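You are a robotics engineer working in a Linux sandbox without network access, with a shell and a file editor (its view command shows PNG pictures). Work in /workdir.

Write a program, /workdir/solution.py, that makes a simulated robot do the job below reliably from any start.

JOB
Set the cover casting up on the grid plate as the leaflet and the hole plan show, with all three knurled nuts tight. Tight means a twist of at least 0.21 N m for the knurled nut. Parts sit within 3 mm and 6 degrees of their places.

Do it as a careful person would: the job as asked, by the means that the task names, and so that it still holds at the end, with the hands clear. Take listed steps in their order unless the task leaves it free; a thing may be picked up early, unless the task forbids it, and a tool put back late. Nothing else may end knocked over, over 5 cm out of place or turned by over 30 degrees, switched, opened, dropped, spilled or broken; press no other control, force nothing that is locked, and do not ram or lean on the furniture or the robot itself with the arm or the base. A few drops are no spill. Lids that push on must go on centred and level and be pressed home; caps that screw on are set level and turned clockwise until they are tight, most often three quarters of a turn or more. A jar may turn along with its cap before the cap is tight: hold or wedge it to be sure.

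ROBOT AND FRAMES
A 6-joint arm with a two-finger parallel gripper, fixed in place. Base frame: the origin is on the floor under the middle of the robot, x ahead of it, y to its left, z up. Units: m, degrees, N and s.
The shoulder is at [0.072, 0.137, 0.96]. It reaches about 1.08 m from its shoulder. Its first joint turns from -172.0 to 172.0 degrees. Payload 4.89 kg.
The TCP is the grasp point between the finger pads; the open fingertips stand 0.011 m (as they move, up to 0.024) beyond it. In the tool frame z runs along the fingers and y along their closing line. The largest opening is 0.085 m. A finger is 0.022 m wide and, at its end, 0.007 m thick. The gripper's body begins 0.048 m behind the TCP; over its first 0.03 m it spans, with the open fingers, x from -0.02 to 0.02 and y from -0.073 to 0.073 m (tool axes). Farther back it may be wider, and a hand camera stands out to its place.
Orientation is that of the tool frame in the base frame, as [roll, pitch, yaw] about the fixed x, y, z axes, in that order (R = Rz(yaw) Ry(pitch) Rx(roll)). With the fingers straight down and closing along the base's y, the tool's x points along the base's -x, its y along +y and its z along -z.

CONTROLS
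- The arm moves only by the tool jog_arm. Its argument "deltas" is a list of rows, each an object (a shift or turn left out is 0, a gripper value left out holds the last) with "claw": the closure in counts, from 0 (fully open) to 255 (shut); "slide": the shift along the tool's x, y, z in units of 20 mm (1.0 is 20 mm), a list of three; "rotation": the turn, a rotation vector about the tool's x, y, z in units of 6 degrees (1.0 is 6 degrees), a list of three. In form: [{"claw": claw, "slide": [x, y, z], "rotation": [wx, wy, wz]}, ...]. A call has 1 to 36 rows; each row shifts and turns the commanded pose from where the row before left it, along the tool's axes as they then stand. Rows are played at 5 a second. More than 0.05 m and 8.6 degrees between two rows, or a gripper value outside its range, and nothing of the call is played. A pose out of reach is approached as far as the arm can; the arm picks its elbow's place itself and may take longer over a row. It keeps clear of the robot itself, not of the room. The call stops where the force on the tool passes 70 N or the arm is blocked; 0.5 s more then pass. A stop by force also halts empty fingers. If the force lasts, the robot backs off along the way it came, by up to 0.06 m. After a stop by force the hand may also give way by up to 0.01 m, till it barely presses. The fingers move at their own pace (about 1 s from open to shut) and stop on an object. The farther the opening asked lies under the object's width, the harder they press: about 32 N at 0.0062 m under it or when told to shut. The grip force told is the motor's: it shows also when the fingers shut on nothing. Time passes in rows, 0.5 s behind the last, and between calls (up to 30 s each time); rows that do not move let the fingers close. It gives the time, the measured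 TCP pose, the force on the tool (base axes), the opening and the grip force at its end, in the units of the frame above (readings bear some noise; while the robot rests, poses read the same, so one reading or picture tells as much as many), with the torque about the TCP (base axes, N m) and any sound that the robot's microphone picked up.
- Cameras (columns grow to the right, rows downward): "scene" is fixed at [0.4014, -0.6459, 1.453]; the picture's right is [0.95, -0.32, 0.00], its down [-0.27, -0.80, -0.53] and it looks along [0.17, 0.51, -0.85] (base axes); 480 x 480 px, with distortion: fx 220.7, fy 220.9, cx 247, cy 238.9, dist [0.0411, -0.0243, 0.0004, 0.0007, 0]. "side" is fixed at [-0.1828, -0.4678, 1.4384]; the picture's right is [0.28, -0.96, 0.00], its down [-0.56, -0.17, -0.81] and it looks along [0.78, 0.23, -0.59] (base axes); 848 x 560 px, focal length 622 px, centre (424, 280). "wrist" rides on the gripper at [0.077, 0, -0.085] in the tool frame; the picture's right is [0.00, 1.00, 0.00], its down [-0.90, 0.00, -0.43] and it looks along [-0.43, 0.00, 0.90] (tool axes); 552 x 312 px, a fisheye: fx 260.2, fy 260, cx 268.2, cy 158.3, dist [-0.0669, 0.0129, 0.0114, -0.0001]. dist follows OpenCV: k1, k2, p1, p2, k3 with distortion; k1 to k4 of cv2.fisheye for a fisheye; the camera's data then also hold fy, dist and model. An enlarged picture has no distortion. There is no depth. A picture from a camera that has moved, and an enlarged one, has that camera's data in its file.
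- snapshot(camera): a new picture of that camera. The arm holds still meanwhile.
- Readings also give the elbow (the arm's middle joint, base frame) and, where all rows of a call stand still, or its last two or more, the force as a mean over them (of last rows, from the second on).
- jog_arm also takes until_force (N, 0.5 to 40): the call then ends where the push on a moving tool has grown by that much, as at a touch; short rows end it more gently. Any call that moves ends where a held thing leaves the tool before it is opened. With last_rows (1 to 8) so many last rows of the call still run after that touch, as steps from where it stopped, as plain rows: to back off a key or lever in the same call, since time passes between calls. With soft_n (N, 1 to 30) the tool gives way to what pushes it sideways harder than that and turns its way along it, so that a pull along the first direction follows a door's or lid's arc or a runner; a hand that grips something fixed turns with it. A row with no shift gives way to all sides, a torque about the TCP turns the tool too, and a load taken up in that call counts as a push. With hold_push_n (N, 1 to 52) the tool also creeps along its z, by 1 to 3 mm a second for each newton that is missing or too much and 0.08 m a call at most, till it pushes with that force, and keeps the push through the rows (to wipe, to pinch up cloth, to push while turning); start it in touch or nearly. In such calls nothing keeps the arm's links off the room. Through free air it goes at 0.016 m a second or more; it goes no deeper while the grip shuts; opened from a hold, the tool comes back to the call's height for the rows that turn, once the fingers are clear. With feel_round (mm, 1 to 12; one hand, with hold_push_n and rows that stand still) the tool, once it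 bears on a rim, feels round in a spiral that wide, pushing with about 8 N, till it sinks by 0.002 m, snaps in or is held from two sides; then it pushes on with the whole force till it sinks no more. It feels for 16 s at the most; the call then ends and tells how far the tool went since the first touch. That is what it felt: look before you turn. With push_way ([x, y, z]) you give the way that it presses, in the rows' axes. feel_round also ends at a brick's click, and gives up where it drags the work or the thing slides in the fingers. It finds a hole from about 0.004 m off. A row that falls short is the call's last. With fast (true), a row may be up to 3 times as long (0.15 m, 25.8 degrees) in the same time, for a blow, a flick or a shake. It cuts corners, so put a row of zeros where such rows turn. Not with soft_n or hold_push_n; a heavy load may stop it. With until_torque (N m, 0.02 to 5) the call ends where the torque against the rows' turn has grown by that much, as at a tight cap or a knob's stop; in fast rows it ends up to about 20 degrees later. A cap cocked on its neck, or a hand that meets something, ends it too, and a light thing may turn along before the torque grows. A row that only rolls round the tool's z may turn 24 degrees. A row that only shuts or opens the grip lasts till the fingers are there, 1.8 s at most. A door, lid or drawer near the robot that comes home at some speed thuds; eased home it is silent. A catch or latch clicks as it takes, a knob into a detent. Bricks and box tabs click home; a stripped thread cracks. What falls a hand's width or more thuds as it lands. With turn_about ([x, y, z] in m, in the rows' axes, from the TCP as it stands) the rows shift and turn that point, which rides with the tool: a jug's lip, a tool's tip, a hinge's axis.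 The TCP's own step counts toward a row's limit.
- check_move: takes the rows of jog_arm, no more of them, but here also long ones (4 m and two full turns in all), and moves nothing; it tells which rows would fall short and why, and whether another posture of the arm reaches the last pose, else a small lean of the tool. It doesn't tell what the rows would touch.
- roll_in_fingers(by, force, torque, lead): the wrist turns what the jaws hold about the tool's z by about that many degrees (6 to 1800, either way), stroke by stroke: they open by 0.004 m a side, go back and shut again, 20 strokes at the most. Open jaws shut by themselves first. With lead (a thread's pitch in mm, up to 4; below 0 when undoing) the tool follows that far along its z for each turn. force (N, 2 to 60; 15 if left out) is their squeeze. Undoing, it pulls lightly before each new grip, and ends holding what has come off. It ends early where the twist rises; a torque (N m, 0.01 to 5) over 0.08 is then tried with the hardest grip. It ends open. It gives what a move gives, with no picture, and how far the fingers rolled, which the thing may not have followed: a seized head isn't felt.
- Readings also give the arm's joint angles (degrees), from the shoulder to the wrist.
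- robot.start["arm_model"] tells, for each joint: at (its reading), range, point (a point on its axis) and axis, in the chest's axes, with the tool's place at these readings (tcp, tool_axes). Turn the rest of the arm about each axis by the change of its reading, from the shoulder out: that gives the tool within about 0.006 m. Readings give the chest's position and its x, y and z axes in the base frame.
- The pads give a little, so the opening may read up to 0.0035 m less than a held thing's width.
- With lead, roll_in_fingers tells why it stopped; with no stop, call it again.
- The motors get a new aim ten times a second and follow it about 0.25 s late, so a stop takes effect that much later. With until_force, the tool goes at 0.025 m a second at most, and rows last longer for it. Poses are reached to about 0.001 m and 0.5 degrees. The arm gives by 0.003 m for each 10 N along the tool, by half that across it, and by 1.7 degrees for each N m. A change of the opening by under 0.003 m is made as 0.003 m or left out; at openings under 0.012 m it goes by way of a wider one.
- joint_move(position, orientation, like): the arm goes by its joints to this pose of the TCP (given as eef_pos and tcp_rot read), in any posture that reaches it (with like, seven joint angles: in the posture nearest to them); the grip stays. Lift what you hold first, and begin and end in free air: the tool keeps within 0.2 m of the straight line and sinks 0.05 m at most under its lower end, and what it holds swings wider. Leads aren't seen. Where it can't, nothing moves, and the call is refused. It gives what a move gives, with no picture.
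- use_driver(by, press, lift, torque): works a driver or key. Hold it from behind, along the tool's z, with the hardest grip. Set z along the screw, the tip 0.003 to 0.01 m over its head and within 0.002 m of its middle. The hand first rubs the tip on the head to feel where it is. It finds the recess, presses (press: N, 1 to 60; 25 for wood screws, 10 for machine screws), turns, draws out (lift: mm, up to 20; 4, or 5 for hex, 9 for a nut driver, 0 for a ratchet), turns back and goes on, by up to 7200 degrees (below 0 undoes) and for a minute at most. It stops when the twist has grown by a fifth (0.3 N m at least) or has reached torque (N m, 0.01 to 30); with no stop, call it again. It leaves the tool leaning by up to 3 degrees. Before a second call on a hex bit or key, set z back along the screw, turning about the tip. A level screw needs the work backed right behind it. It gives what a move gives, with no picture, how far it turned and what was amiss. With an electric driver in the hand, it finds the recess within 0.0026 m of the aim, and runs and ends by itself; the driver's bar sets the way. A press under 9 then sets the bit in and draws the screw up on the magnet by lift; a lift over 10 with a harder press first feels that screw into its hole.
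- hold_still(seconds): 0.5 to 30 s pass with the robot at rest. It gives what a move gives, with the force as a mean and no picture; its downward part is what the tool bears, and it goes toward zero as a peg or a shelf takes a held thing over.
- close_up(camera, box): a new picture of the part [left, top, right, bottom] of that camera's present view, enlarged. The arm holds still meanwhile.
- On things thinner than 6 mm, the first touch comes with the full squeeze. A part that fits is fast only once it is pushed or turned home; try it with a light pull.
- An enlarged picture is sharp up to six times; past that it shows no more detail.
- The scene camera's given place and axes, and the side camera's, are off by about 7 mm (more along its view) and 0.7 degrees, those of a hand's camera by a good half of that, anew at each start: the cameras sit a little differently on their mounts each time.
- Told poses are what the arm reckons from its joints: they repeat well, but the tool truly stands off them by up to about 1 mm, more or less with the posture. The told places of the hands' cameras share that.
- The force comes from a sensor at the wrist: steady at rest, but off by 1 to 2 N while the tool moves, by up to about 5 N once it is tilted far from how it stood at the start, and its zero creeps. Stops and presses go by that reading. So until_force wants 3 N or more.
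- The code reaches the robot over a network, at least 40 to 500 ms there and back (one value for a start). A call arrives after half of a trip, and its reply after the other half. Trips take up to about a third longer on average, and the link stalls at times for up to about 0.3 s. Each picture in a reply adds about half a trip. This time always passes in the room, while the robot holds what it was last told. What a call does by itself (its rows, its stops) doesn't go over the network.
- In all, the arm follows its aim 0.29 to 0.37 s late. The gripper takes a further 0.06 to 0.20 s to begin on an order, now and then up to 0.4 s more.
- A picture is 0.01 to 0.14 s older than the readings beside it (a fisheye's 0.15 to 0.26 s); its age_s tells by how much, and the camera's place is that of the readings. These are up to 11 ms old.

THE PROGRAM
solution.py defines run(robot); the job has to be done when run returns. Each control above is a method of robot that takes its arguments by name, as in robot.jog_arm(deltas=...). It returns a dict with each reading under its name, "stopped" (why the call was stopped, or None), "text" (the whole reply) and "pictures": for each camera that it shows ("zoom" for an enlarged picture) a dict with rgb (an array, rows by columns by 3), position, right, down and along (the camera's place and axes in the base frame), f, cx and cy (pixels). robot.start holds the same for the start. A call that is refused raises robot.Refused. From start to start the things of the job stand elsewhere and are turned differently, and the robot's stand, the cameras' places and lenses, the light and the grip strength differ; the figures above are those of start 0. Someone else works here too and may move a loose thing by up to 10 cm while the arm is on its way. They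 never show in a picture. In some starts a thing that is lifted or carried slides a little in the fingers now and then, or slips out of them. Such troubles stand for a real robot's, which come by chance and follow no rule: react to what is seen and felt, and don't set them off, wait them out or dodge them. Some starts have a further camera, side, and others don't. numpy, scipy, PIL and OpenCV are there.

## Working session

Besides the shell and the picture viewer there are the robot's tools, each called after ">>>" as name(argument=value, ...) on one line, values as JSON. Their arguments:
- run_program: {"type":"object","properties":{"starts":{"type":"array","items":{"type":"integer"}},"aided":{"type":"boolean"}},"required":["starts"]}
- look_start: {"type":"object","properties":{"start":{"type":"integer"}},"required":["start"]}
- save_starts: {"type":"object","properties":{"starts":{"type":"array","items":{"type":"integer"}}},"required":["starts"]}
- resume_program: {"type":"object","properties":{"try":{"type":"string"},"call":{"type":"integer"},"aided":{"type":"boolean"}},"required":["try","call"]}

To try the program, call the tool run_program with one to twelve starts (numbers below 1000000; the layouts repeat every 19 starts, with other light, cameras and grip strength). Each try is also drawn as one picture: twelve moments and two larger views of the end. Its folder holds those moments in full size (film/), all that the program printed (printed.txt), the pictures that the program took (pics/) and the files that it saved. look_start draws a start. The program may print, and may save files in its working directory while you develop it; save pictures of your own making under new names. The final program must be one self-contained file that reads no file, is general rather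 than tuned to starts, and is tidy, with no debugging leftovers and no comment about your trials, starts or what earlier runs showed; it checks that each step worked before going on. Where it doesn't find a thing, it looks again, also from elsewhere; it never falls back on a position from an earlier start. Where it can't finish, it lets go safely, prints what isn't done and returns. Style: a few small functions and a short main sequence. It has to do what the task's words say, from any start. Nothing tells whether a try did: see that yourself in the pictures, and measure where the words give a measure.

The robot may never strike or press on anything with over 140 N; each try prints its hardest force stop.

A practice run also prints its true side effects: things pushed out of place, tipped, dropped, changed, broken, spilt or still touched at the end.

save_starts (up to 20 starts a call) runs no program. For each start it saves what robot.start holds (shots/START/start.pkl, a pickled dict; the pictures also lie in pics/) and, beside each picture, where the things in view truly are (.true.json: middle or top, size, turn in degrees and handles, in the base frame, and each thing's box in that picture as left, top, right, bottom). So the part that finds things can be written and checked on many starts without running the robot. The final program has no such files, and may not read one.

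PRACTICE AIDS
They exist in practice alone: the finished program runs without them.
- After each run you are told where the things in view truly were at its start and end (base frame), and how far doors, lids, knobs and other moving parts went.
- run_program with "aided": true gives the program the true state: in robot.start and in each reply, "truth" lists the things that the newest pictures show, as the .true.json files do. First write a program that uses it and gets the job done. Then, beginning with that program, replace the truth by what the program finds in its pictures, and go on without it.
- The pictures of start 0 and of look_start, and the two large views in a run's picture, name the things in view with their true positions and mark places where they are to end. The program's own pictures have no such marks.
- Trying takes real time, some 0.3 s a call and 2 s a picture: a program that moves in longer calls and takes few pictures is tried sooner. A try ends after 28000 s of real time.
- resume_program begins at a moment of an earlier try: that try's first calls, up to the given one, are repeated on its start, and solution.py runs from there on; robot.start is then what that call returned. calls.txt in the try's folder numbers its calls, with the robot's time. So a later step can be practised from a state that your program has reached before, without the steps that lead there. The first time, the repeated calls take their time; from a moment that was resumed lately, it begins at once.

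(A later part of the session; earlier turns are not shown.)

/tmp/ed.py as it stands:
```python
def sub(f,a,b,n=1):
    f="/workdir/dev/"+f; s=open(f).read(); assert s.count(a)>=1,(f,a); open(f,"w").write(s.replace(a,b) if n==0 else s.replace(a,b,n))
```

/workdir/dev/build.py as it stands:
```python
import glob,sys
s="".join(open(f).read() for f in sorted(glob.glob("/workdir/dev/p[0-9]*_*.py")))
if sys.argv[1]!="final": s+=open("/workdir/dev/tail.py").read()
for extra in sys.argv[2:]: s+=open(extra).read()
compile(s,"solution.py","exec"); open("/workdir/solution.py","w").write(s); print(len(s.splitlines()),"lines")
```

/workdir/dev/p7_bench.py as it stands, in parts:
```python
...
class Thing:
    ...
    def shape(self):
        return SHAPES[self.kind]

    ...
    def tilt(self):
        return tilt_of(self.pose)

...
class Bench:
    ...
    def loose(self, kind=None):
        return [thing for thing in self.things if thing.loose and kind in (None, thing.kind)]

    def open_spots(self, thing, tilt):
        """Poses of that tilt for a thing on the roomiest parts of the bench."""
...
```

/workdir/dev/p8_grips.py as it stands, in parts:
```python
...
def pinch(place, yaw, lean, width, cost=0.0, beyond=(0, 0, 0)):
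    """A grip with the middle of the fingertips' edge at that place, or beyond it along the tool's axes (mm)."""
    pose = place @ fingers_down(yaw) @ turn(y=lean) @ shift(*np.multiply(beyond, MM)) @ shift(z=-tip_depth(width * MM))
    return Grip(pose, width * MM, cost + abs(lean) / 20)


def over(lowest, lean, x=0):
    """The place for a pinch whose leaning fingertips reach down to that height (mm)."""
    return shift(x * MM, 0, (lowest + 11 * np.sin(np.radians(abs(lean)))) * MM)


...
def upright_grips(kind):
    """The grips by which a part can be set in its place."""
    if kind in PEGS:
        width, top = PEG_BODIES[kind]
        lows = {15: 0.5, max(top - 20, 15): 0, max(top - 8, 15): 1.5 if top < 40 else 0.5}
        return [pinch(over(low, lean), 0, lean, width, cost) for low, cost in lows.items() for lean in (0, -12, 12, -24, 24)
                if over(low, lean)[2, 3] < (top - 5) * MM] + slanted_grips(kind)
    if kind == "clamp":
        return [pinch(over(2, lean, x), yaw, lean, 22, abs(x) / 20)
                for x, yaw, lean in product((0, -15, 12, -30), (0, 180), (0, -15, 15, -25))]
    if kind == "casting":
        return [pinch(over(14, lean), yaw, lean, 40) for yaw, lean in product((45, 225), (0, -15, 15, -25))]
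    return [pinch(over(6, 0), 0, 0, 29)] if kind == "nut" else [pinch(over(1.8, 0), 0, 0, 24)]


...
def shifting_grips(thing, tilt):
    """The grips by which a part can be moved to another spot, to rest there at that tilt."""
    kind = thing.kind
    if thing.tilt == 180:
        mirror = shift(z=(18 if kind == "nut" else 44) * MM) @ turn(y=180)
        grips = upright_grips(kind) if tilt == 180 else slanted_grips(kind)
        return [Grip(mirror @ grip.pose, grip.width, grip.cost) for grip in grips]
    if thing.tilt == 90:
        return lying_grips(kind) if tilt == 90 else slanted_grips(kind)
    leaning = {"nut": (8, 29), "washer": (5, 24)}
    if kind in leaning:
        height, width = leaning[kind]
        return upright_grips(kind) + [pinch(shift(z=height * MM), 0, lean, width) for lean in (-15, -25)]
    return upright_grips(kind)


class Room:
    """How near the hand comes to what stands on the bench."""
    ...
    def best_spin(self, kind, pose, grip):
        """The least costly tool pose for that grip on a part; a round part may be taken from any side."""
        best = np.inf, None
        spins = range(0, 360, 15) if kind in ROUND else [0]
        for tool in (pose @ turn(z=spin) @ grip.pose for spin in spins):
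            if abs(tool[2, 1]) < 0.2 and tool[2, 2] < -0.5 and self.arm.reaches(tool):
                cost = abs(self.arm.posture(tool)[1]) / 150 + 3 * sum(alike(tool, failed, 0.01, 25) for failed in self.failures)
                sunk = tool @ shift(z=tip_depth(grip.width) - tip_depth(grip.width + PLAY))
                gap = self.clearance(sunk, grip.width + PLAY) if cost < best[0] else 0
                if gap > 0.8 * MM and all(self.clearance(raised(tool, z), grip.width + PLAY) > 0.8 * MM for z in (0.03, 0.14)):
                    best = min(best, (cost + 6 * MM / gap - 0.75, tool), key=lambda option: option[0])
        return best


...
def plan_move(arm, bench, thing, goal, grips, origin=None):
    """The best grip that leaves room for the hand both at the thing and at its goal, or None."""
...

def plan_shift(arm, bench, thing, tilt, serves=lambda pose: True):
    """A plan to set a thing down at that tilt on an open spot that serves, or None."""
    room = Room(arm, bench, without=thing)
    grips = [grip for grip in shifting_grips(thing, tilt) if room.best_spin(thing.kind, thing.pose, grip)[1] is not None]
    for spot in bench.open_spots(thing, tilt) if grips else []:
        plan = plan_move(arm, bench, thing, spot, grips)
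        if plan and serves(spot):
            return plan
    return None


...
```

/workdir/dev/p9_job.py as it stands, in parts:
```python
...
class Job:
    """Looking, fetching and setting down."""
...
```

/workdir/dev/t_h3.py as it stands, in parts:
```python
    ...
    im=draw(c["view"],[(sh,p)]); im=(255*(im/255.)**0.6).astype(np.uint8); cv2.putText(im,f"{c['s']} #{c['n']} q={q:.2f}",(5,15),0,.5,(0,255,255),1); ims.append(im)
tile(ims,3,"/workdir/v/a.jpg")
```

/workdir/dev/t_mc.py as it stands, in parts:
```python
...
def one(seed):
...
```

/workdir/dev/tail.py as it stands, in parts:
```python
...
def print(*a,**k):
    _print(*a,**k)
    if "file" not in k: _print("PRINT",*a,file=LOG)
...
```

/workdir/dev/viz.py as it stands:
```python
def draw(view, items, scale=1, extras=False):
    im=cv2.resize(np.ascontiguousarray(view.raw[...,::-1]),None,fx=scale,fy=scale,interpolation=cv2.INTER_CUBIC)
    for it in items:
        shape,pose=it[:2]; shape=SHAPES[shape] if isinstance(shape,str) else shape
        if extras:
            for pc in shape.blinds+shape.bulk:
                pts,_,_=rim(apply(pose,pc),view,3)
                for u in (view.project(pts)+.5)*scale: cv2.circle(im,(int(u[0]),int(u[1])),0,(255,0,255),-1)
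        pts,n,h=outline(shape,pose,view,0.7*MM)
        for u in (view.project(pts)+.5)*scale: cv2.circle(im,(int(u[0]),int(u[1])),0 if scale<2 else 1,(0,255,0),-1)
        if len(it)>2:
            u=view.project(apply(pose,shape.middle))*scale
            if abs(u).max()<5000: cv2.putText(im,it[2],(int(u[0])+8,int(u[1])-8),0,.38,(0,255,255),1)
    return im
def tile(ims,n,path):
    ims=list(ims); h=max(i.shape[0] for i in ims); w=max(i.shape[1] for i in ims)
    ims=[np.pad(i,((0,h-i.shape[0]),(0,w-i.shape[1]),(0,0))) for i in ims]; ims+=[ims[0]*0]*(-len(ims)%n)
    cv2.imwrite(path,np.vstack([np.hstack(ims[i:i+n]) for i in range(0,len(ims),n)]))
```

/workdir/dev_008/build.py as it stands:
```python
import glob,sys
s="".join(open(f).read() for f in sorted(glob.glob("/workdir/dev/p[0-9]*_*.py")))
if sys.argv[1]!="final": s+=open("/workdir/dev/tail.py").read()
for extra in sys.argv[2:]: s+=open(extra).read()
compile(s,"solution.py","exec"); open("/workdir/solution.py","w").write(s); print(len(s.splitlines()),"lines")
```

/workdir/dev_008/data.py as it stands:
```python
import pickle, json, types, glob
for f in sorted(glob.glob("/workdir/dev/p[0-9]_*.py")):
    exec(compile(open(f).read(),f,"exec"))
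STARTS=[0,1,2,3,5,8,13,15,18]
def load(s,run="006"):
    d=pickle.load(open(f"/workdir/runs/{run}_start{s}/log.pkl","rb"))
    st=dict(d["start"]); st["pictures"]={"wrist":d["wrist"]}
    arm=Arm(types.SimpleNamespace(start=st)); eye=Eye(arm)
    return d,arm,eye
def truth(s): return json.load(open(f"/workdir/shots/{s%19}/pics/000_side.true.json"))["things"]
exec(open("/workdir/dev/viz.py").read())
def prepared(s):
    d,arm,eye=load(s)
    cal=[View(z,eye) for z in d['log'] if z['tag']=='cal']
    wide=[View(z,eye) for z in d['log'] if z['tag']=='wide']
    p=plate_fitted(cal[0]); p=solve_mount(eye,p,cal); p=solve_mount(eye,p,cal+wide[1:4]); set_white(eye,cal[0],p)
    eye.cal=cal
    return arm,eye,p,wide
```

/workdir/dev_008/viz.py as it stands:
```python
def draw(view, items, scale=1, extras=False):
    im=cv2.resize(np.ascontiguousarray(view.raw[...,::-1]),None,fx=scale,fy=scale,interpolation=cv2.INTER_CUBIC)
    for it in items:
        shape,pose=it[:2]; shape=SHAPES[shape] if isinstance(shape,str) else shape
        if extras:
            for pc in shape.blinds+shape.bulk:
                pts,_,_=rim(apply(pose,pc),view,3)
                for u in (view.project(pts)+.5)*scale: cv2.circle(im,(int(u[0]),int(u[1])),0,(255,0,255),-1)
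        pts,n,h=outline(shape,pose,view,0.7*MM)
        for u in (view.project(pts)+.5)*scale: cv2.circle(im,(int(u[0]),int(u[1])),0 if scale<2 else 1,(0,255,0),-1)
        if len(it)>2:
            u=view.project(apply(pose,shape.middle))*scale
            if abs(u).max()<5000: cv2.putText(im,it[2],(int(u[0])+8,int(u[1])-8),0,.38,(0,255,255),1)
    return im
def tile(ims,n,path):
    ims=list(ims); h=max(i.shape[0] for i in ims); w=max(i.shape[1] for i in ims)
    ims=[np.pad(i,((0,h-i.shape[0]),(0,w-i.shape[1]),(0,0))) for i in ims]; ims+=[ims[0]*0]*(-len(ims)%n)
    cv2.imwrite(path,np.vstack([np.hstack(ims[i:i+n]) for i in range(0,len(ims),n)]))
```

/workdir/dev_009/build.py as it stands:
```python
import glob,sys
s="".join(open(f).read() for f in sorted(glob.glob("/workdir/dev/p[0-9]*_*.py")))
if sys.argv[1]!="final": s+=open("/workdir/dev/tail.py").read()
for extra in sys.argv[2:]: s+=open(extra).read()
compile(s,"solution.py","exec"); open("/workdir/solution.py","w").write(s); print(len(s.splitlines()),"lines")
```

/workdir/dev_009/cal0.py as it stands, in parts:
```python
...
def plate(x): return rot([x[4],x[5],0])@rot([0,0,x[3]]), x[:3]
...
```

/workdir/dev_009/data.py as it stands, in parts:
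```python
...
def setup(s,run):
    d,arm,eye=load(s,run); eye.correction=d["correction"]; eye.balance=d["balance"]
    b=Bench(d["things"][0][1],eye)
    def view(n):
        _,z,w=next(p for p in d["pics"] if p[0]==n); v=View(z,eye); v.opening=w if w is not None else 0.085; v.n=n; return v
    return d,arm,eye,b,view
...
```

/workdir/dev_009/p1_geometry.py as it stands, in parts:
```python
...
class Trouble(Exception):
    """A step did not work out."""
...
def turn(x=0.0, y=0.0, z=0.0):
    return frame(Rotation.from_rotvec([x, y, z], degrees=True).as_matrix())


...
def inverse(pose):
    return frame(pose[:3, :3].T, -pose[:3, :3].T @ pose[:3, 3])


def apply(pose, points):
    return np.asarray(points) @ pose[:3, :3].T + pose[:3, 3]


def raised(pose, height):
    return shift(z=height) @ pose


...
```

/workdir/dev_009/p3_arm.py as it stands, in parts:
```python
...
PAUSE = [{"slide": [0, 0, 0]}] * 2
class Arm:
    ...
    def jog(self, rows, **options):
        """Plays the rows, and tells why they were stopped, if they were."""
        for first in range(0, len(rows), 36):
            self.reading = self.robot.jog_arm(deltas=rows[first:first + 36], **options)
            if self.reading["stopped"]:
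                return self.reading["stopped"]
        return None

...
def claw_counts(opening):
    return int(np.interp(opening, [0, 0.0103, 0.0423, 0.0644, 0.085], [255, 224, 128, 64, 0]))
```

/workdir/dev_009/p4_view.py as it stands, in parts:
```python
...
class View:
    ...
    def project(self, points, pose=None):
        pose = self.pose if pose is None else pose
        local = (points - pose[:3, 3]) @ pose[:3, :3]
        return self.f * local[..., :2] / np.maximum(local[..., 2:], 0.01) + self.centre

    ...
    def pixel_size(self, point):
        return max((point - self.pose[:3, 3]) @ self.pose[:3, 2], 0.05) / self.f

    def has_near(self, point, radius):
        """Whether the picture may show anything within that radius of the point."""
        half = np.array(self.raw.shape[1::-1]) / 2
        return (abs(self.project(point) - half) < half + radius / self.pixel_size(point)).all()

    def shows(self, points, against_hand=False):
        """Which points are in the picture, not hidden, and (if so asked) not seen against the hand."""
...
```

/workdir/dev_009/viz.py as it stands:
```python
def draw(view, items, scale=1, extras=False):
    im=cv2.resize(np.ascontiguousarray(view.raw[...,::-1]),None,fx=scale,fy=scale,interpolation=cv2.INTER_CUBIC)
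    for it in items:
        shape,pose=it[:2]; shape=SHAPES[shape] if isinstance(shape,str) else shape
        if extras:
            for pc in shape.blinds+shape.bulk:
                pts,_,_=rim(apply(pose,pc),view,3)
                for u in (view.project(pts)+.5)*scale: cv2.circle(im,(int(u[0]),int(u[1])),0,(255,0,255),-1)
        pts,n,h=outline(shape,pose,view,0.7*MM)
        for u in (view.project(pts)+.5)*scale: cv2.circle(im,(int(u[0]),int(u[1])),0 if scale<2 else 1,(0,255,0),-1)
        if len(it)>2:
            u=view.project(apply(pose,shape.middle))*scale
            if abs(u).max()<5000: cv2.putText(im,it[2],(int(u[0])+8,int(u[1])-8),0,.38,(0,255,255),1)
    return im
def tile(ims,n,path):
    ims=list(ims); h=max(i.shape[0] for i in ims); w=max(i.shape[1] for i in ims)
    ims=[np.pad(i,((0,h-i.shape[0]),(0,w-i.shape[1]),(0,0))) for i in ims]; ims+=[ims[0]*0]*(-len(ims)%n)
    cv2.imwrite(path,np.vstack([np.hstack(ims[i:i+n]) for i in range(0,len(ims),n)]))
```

```bash
cd /workdir/dev; python3 - <<'E'
exec(open("/tmp/ed.py").read())
s=open("p8_grips.py").read()
a=s.index("def plan_shift(")
s=s[:a]+'''def usable(room, thing, tilt):
    """The grips that have room to take a thing, to be set down at that tilt."""
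    return [grip for grip in shifting_grips(thing, tilt) if room.best_spin(thing.kind, thing.pose, grip)[1] is not None]


def plan_shift(arm, bench, thing, tilt, goal=None):
    """A plan to set a thing down at that tilt on an open spot, from which it can go on to its goal if it has one."""
    room = Room(arm, bench, without=thing)
    grips = usable(room, thing, tilt)
    for spot in bench.open_spots(thing, tilt) if grips else []:
        plan, laid = plan_move(arm, bench, thing, spot, grips), Thing(thing.kind, spot)
        if plan and (goal is None or (usable(room, laid, tilt - 90) if laid.upset
                                      else plan_move(arm, bench, thing, goal, upright_grips(thing.kind), spot))):
            return plan
    return None


def ways_round(arm, bench, kind, goal):
    """For a part that no grip brings to its goal: tries to turn it over, to lay it handily, or to move a neighbour."""
    for wanted in bench.loose(kind):
        if wanted.upset:
            yield plan_shift(arm, bench, wanted, wanted.tilt - 90, goal)
        yield plan_shift(arm, bench, wanted, wanted.tilt, goal)
    places = [thing.middle for thing in bench.loose(kind)] + [goal[:3, 3]]
    gaps = {thing: cKDTree(thing.skin).query(places)[0].min() for thing in bench.loose() if thing.kind != kind}
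    yield from (plan_shift(arm, bench, thing, thing.tilt) for thing in sorted(gaps, key=gaps.get) if gaps[thing] < 0.08)
'''
s=s.replace("for z in (0.03, 0.14)","for z in (0.03, 0.11)")
s=s.replace('''    leaning = {"nut": (8, 29), "washer": (5, 24)}
''','''    if kind == "clamp":
        return upright_grips(kind) + [pinch(over(1.5 + abs(roll) * 0.38, lean, x) @ turn(x=roll), yaw, lean, 22, 3)
                                      for x, yaw, lean, roll in product((-42, -10, 22), (0, 180), (0, -25), (0, -10, 10))]
    leaning = {"nut": (8, 29), "washer": (5, 24)}
''')
open("p8_grips.py","w").write(s)
E
time python3 t_mc.py "[13,15,25,26,32,33,116,132,169,192,279,319,338,341,412,421,438,447]"
```

```text
('button', 'moved', 90) 1 fail 1 shifted 0 max t 0.9
('clamp', 'dropped', 0) 1 fail 0 shifted 1 max t 1.3
('clamp', 'moved', 0) 3 fail 0 shifted 3 max t 1.2
('dowel', 'moved', 0) 1 fail 1 shifted 0 max t 0.1
('nut', 'dropped', 90) 6 fail 0 shifted 6 max t 3.3
('nut', 'dropped', 180) 6 fail 1 shifted 5 max t 9.3
(116, 6, 'dowel', 'moved', 0, array([-314.,  151.,    2.]), 0, np.float64(1.08), False, [], 0.1)
(341, 17, 'nut', 'dropped', 180, array([-66.,  -4.,   9.]), 22, np.float64(0.71), False, [], 0.8)
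(421, 3, 'button', 'moved', 90, array([-202.,  -20.,  -12.]), 0, np.float64(0.74), False, [], 0.9)
real	0m37.698s
user	1m1.042s
sys	0m3.777s
```

```bash
cd /workdir/dev; cat > x_drop.py <<'E'

RNG=[None]; DROPPED=set(); ODDS={"nut":0.7,"washer":0.7,"clamp":0.35,"casting":0.3}
_home=Job.put_home
def _drop(self,plan):
    if RNG[0] is None: RNG[0]=np.random.default_rng(int(abs(self.bench.plate[0,3])*1e6))
    key=(plan.thing.kind,sum(not t.loose for t in self.bench.things))
    first=key not in DROPPED; DROPPED.add(key)
    if first and RNG[0].random()<ODDS.get(plan.thing.kind,0.15):
        load=apply(self.in_hand,self.held.shape.corners)
        ends=[raised(p,max(self.bench.plate[2,3]+0.075-apply(p,load)[:,2].min(),0)) for p in (self.arm.pose,plan.put)]
        rows=self.arm.rows(ends,0.045); k=int(RNG[0].integers(0,5)); rows=rows[:k+3]; rows[min(k,len(rows)-1)]["claw"]=claw_counts(self.arm.opening+0.008)
        self.arm.jog(rows+PAUSE+PAUSE)
        raise Trouble(f"TEST DROP at row {k}")
    return _home(self,plan)
Job.put_home=_drop
E
python3 build.py dev x_drop.py
```

```text
1451 lines
```

>>> run_program(starts=[0,2,5,9,12,16])

```text
start 0: the program ran to its end; ended at 716 s after 369 calls; force stops 0; side effects: none; picture: runs/013_start0/film.png
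truly, at the start (base frame, m): rest button middle [1.013, 0.101, 0.756], turned 73.0 degrees; rest button middle [0.822, -0.103, 0.764], turned 54.0 degrees; rest button middle [0.554, -0.146, 0.756], turned 54.0 degrees; bullet dowel middle [0.736, 0.01, 0.763], turned -23.0 degrees; bullet dowel middle [1.076, 0.06, 0.763], turned -23.0 degrees; heel post middle [0.972, -0.133, 0.764], turned 125.0 degrees; heel post middle [1.044, -0.08, 0.764], turned 104.0 degrees; heel post middle [0.766, 0.095, 0.764], turned 72.0 degrees; probe ball post middle [0.797, -0.034, 0.766], turned -121.0 degrees; cover casting middle [0.417, -0.587, 0.756], turned 29.0 degrees; strap clamp middle [0.497, -0.409, 0.746], turned -69.0 degrees; thick washer middle [0.361, -0.353, 0.755], turned -135.0 degrees; strap clamp middle [0.493, -0.246, 0.746], turned 132.0 degrees; thick washer middle [0.396, -0.389, 0.755], turned -134.0 degrees; strap clamp middle [0.512, -0.519, 0.746], turned -35.0 degrees; thick washer middle [0.432, -0.424, 0.755], turned -135.0 degrees
truly, at the end (base frame, m): rest button middle [0.711, -0.215, 0.766], turned 43.0 degrees; rest button middle [0.626, -0.187, 0.766], turned 84.0 degrees; rest button middle [0.682, -0.131, 0.766], turned 99.0 degrees; bullet dowel middle [0.74, -0.187, 0.773], turned -54.0 degrees; bullet dowel middle [0.655, -0.216, 0.773], turned 83.0 degrees; heel post middle [0.739, -0.074, 0.774], turned 50.0 degrees; heel post middle [0.57, -0.244, 0.774], turned 104.0 degrees; heel post middle [0.768, -0.272, 0.774], turned 77.0 degrees; probe ball post middle [0.797, -0.034, 0.766], turned -121.0 degrees; cover casting middle [0.683, -0.187, 0.798], turned -135.0 degrees; strap clamp middle [0.596, -0.217, 0.798], turned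 -135.0 degrees; thick washer middle [0.597, -0.215, 0.808], turned -123.0 degrees; strap clamp middle [0.712, -0.101, 0.798], turned 45.0 degrees; thick washer middle [0.711, -0.102, 0.808], turned -44.0 degrees; strap clamp middle [0.741, -0.246, 0.798], turned -45.0 degrees; thick washer middle [0.383, -0.472, 0.751], turned -102.0 degrees
heel for A1: TEST DROP at row 1
clamp for D4: TEST DROP at row 3
washer for B1: TEST DROP at row 2
washer for F1: TEST DROP at row 0
washer for D4: no washer was found
washer for D4: no washer was found
washer for D4: no washer was found
washer for D4: no washer was found
washer for D4: no washer was found
washer for D4: no washer was found
washer for D4: no washer was found
Stopped: the washer could not be set at D4. Not done: washer at D4, nut at B1, nut at F1, nut at D4, ball at G5

start 2: the program ran to its end; ended at 879 s after 344 calls; force stops 0; side effects: none; picture: runs/013_start2/film.png
truly, at the start (base frame, m): rest button middle [0.857, -0.169, 0.756], turned 101.0 degrees; rest button middle [0.621, -0.029, 0.756], turned -44.0 degrees; rest button middle [0.469, -0.239, 0.756], turned 52.0 degrees; bullet dowel middle [0.826, -0.257, 0.763], turned 117.0 degrees; bullet dowel middle [0.763, 0.007, 0.763], turned 132.0 degrees; heel post middle [0.652, -0.145, 0.764], turned 79.0 degrees; heel post middle [0.572, -0.139, 0.764], turned 112.0 degrees; heel post middle [0.745, -0.171, 0.764], turned 132.0 degrees; probe ball post middle [0.776, -0.199, 0.766], turned -9.0 degrees; cover casting middle [0.478, -0.547, 0.756], turned -110.0 degrees; strap clamp middle [0.108, -0.553, 0.746], turned -141.0 degrees; thick washer middle [0.255, -0.46, 0.755], turned -135.0 degrees; strap clamp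 middle [0.386, -0.417, 0.746], turned -46.0 degrees; thick washer middle [0.291, -0.494, 0.755], turned -138.0 degrees; strap clamp middle [0.428, -0.683, 0.746], turned -9.0 degrees; thick washer middle [0.325, -0.53, 0.755], turned -135.0 degrees
truly, at the end (base frame, m): rest button middle [0.52, -0.293, 0.766], turned 10.0 degrees; rest button middle [0.604, -0.321, 0.766], turned 101.0 degrees; rest button middle [0.577, -0.237, 0.766], turned 112.0 degrees; bullet dowel middle [0.633, -0.294, 0.773], turned 102.0 degrees; bullet dowel middle [0.548, -0.322, 0.773], turned 146.0 degrees; heel post middle [0.661, -0.378, 0.774], turned 19.0 degrees; heel post middle [0.633, -0.18, 0.774], turned 172.0 degrees; heel post middle [0.463, -0.35, 0.774], turned 58.0 degrees; probe ball post middle [0.776, -0.199, 0.766], turned -9.0 degrees; cover casting middle [0.576, -0.294, 0.798], turned -135.0 degrees; strap clamp middle [0.607, -0.207, 0.798], turned 45.0 degrees; thick washer middle [0.255, -0.46, 0.755], turned -135.0 degrees; strap clamp middle [0.393, -0.417, 0.751], turned -39.0 degrees; thick washer middle [0.291, -0.494, 0.755], turned -138.0 degrees; strap clamp middle [0.49, -0.322, 0.798], turned -135.0 degrees; thick washer middle [0.325, -0.53, 0.755], turned -135.0 degrees
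button for C1: TEST DROP at row 3
clamp for B1: TEST DROP at row 2
clamp for F1: TEST DROP at row 2
clamp for D4: the clamp is not where it was
clamp for D4: the clamp is not where it was
clamp for D4: the clamp is not where it was
clamp for D4: the clamp is not where it was
clamp for D4: the clamp is not where it was
clamp for D4: the clamp is not where it was
clamp for D4: the clamp is not where it was
Stopped: the clamp could not be set at D4. Not done: clamp at D4, washer at B1, washer at F1, washer at D4, nut at B1, nut at F1, nut at D4, ball at G5

start 5: the program ran to its end; ended at 381 s after 165 calls; force stops 0; side effects: none; picture: runs/013_start5/film.png
truly, at the start (base frame, m): rest button middle [0.851, 0.04, 0.756], turned -105.0 degrees; rest button middle [0.686, 0.002, 0.756], turned 120.0 degrees; rest button middle [0.872, -0.083, 0.756], turned -166.0 degrees; bullet dowel middle [0.767, -0.217, 0.763], turned -33.0 degrees; bullet dowel middle [0.626, 0.032, 0.763], turned -167.0 degrees; heel post middle [0.619, -0.082, 0.764], turned -120.0 degrees; heel post middle [0.545, -0.056, 0.764], turned -74.0 degrees; heel post middle [0.838, -0.247, 0.764], turned -10.0 degrees; probe ball post middle [0.429, -0.228, 0.766], turned -115.0 degrees; cover casting middle [0.391, -0.578, 0.756], turned -40.0 degrees; strap clamp middle [0.3, -0.348, 0.746], turned 9.0 degrees; thick washer middle [0.219, -0.424, 0.755], turned -135.0 degrees; strap clamp middle [0.155, -0.498, 0.746], turned -45.0 degrees; thick washer middle [0.255, -0.46, 0.755], turned -135.0 degrees; strap clamp middle [0.373, -0.405, 0.746], turned -145.0 degrees; thick washer middle [0.29, -0.495, 0.755], turned -135.0 degrees
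truly, at the end (base frame, m): rest button middle [0.541, -0.202, 0.766], turned -90.0 degrees; rest button middle [0.57, -0.286, 0.766], turned 90.0 degrees; rest button middle [0.484, -0.258, 0.766], turned 104.0 degrees; bullet dowel middle [0.805, -0.505, 0.749], turned 115.0 degrees; bullet dowel middle [0.598, -0.258, 0.773], turned 163.0 degrees; heel post middle [0.619, -0.082, 0.764], turned -120.0 degrees; heel post middle [0.545, -0.056, 0.764], turned -74.0 degrees; heel post middle [0.838, -0.247, 0.764], turned -10.0 degrees; probe ball post middle [0.429, -0.228, 0.766], turned -115.0 degrees; cover casting middle [0.391, -0.578, 0.756], turned -40.0 degrees; strap clamp middle [0.3, -0.348, 0.746], turned 9.0 degrees; thick washer middle [0.219, -0.424, 0.755], turned -135.0 degrees; strap clamp middle [0.155, -0.498, 0.746], turned -45.0 degrees; thick washer middle [0.255, -0.46, 0.755], turned -135.0 degrees; strap clamp middle [0.373, -0.405, 0.746], turned -145.0 degrees; thick washer middle [0.29, -0.495, 0.755], turned -135.0 degrees
dowel for C3: TEST DROP at row 3
dowel for E2: no dowel was found
dowel for E2: no dowel was found
dowel for E2: no dowel was found
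dowel for E2: no dowel was found
dowel for E2: no dowel was found
dowel for E2: no dowel was found
dowel for E2: no dowel was found
Stopped: the dowel could not be set at E2. Not done: dowel at E2, heel at A1, heel at G1, heel at D5, casting at D2, clamp at B1, clamp at F1, clamp at D4, washer at B1, washer at F1, washer at D4, nut at B1, nut at F1, nut at D4, ball at G5

start 9: the program ran to its end; ended at 1482 s after 465 calls; force stops 0; side effects: none; picture: runs/013_start9/film.png
truly, at the start (base frame, m): rest button middle [0.828, -0.015, 0.756], turned 123.0 degrees; rest button middle [0.781, -0.208, 0.756], turned 40.0 degrees; rest button middle [0.663, 0.07, 0.756], turned 165.0 degrees; bullet dowel middle [0.663, -0.39, 0.763], turned 157.0 degrees; bullet dowel middle [0.482, -0.091, 0.763], turned 11.0 degrees; heel post middle [0.683, -0.335, 0.764], turned -58.0 degrees; heel post middle [0.709, -0.228, 0.764], turned -113.0 degrees; heel post middle [0.89, -0.141, 0.764], turned 61.0 degrees; probe ball post middle [0.535, -0.064, 0.766], turned -132.0 degrees; cover casting middle [0.379, -0.545, 0.756], turned -49.0 degrees; strap clamp middle [0.234, -0.374, 0.746], turned 21.0 degrees; thick washer middle [0.184, -0.46, 0.755], turned -135.0 degrees; strap clamp middle [0.305, -0.42, 0.746], turned -147.0 degrees; thick washer middle [0.219, -0.495, 0.755], turned -135.0 degrees; strap clamp middle [0.335, -0.274, 0.746], turned 9.0 degrees; thick washer middle [0.255, -0.53, 0.755], turned -135.0 degrees
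truly, at the end (base frame, m): rest button middle [0.45, -0.293, 0.766], turned 32.0 degrees; rest button middle [0.506, -0.236, 0.766], turned 86.0 degrees; rest button middle [0.534, -0.322, 0.766], turned 120.0 degrees; bullet dowel middle [0.562, -0.294, 0.773], turned 156.0 degrees; bullet dowel middle [0.478, -0.321, 0.773], turned 31.0 degrees; heel post middle [0.591, -0.378, 0.774], turned -17.0 degrees; heel post middle [0.562, -0.18, 0.774], turned -52.0 degrees; heel post middle [0.393, -0.35, 0.774], turned -45.0 degrees; probe ball post middle [0.506, -0.463, 0.776], turned -162.0 degrees; cover casting middle [0.506, -0.293, 0.798], turned -135.0 degrees; strap clamp middle [0.564, -0.352, 0.798], turned -45.0 degrees; thick washer middle [0.422, -0.321, 0.807], turned -113.0 degrees; strap clamp middle [0.536, -0.207, 0.798], turned 45.0 degrees; thick washer middle [0.534, -0.209, 0.807], turned -45.0 degrees; strap clamp middle [0.42, -0.323, 0.798], turned -135.0 degrees; thick washer middle [0.562, -0.351, 0.807], turned 158.0 degrees
dowel for C3: TEST DROP at row 3
heel for D5: TEST DROP at row 4
clamp for F1: TEST DROP at row 4
washer for B1: TEST DROP at row 3
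washer for F1: TEST DROP at row 1
nut for B1: TEST DROP at row 0
The casting is set up and its three nuts are tight.

start 12: the program ran to its end; ended at 1692 s after 603 calls; force stops 0; side effects: none; picture: runs/013_start12/film.png
truly, at the start (base frame, m): rest button middle [0.91, -0.166, 0.756], turned 71.0 degrees; rest button middle [0.495, -0.231, 0.756], turned -92.0 degrees; rest button middle [0.858, -0.02, 0.756], turned 70.0 degrees; bullet dowel middle [0.967, 0.005, 0.763], turned -118.0 degrees; bullet dowel middle [0.493, -0.156, 0.763], turned -18.0 degrees; heel post middle [0.667, -0.122, 0.764], turned -24.0 degrees; heel post middle [0.589, -0.127, 0.764], turned 67.0 degrees; heel post middle [0.563, -0.092, 0.764], turned 148.0 degrees; probe ball post middle [0.549, -0.16, 0.766], turned -97.0 degrees; cover casting middle [0.491, -0.525, 0.756], turned -90.0 degrees; strap clamp middle [0.209, -0.42, 0.746], turned 60.0 degrees; thick washer middle [0.255, -0.46, 0.755], turned -135.0 degrees; strap clamp middle [0.374, -0.434, 0.746], turned -60.0 degrees; thick washer middle [0.29, -0.495, 0.755], turned -135.0 degrees; strap clamp middle [0.376, -0.305, 0.746], turned -28.0 degrees; thick washer middle [0.325, -0.53, 0.755], turned -135.0 degrees
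truly, at the end (base frame, m): rest button middle [0.52, -0.294, 0.766], turned -20.0 degrees; rest button middle [0.577, -0.237, 0.766], turned -31.0 degrees; rest button middle [0.605, -0.322, 0.766], turned 65.0 degrees; bullet dowel middle [0.548, -0.322, 0.774], turned -106.0 degrees; bullet dowel middle [0.633, -0.293, 0.773], turned -33.0 degrees; heel post middle [0.661, -0.378, 0.774], turned -41.0 degrees; heel post middle [0.463, -0.35, 0.774], turned -39.0 degrees; heel post middle [0.633, -0.18, 0.774], turned -153.0 degrees; probe ball post middle [0.566, -0.198, 0.759], turned -107.0 degrees; cover casting middle [0.577, -0.294, 0.798], turned -135.0 degrees; strap clamp middle [0.49, -0.323, 0.798], turned -135.0 degrees; thick washer middle [0.492, -0.322, 0.807], turned -88.0 degrees; strap clamp middle [0.635, -0.352, 0.798], turned -45.0 degrees; thick washer middle [0.605, -0.208, 0.807], turned -45.0 degrees; strap clamp middle [0.607, -0.207, 0.798], turned 45.0 degrees; thick washer middle [0.633, -0.35, 0.807], turned -67.0 degrees
button for D3: TEST DROP at row 0
dowel for E2: TEST DROP at row 4
heel for G1: TEST DROP at row 0
clamp for B1: TEST DROP at row 0
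clamp for D4: TEST DROP at row 0
washer for B1: TEST DROP at row 3
washer for F1: TEST DROP at row 4
washer for D4: TEST DROP at row 1
nut for F1: TEST DROP at row 0
ball for G5: TEST DROP at row 2
ball for G5: the ball is not where it was
ball for G5: the ball is not where it was
ball for G5: the fingers did not get round it
ball for G5: stopped in row 3: the held thing left the tool; the commanded pose is now the measured one
ball for G5: the fingers did not get round it
ball for G5: the fingers did not get round it
Stopped: the ball could not be set at G5. Not done: ball at G5

start 16: the program ran to its end; ended at 761 s after 311 calls; force stops 0; side effects: none; picture: runs/013_start16/film.png
truly, at the start (base frame, m): rest button middle [1.022, 0.005, 0.756], turned 159.0 degrees; rest button middle [0.758, -0.012, 0.756], turned 17.0 degrees; rest button middle [0.978, -0.273, 0.756], turned 34.0 degrees; bullet dowel middle [0.794, 0.08, 0.763], turned 124.0 degrees; bullet dowel middle [0.892, -0.268, 0.763], turned 34.0 degrees; heel post middle [0.778, -0.166, 0.764], turned -60.0 degrees; heel post middle [0.868, -0.364, 0.764], turned -158.0 degrees; heel post middle [0.847, 0.094, 0.764], turned -65.0 degrees; probe ball post middle [0.559, -0.215, 0.766], turned 63.0 degrees; cover casting middle [0.567, -0.555, 0.756], turned 109.0 degrees; strap clamp middle [0.455, -0.262, 0.746], turned -161.0 degrees; thick washer middle [0.325, -0.459, 0.755], turned -135.0 degrees; strap clamp middle [0.399, -0.375, 0.746], turned 89.0 degrees; thick washer middle [0.361, -0.494, 0.755], turned -138.0 degrees; strap clamp middle [0.608, -0.139, 0.746], turned 151.0 degrees; thick washer middle [0.396, -0.53, 0.755], turned -135.0 degrees
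truly, at the end (base frame, m): rest button middle [0.591, -0.293, 0.766], turned 113.0 degrees; rest button middle [0.676, -0.321, 0.766], turned 17.0 degrees; rest button middle [0.647, -0.237, 0.766], turned 49.0 degrees; bullet dowel middle [0.619, -0.322, 0.773], turned 80.0 degrees; bullet dowel middle [0.704, -0.293, 0.773], turned 19.0 degrees; heel post middle [0.732, -0.378, 0.774], turned -74.0 degrees; heel post middle [0.703, -0.18, 0.774], turned -98.0 degrees; heel post middle [0.534, -0.35, 0.774], turned 175.0 degrees; probe ball post middle [0.559, -0.215, 0.766], turned 63.0 degrees; cover casting middle [0.647, -0.293, 0.798], turned -135.0 degrees; strap clamp middle [0.487, -0.262, 0.751], turned -142.0 degrees; thick washer middle [0.325, -0.459, 0.755], turned -135.0 degrees; strap clamp middle [0.56, -0.323, 0.798], turned -135.0 degrees; thick washer middle [0.361, -0.494, 0.755], turned -138.0 degrees; strap clamp middle [0.677, -0.207, 0.798], turned 45.0 degrees; thick washer middle [0.396, -0.53, 0.755], turned -135.0 degrees
button for C1: the fingers did not get round it
clamp for B1: TEST DROP at row 1
clamp for D4: TEST DROP at row 4
clamp for D4: the clamp is not where it was
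clamp for D4: the clamp is not where it was
clamp for D4: the clamp is not where it was
clamp for D4: the clamp is not where it was
clamp for D4: the clamp is not where it was
clamp for D4: there is no room to grip the clamp
Stopped: the clamp could not be set at D4. Not done: clamp at D4, washer at B1, washer at F1, washer at D4, nut at B1, nut at F1, nut at D4, ball at G5
```

```bash
cd /workdir/dev; cat > t_where.py <<'E'
import sys
exec(open("data.py").read())
ims=[]
for run,s,p,k in eval(sys.argv[1]):
    d,arm,eye,b,view=setup(s,run); p=np.array(p); print(s,np.round(apply(inverse(b.plate),p)*1000))
    vs=[view(x[0]) for x in d["pics"][-k:]]; vs=[v for v in vs if v.has_near(p,-0.01)]
    vs.sort(key=lambda v:v.pixel_size(p)+(0 if v.shows(p[None]).all() else 1))
    for v in vs[:1]+vs[len(vs)//2:][:1]:
        u=v.project(p); r=0.06/v.pixel_size(p); M=np.array([[200/r,0,200-u[0]*200/r],[0,200/r,200-u[1]*200/r]])
        im=cv2.warpAffine(np.ascontiguousarray(v.raw[...,::-1]),M,(400,400),flags=cv2.INTER_CUBIC); im=(255*(im/255.)**0.75).astype(np.uint8); cv2.putText(im,f"{s} #{v.n}",(5,15),0,.5,(0,255,255),1); ims.append(im)
tile(ims,4,"/workdir/v/a.jpg")
E
python3 t_where.py "[('013',0,(0.383,-0.472,0.751),12),('013',2,(0.393,-0.417,0.751),14),('013',5,(0.805,-0.505,0.749),24),('013',12,(0.566,-0.198,0.759),8),('013',16,(0.487,-0.262,0.751),20)]"
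```

```text
0 [412. -50. -11.]
2 [216. -81. -12.]
5 [-12. 320. -13.]
12 [ -61. -115.   -3.]
16 [  92. -176.  -12.]
```

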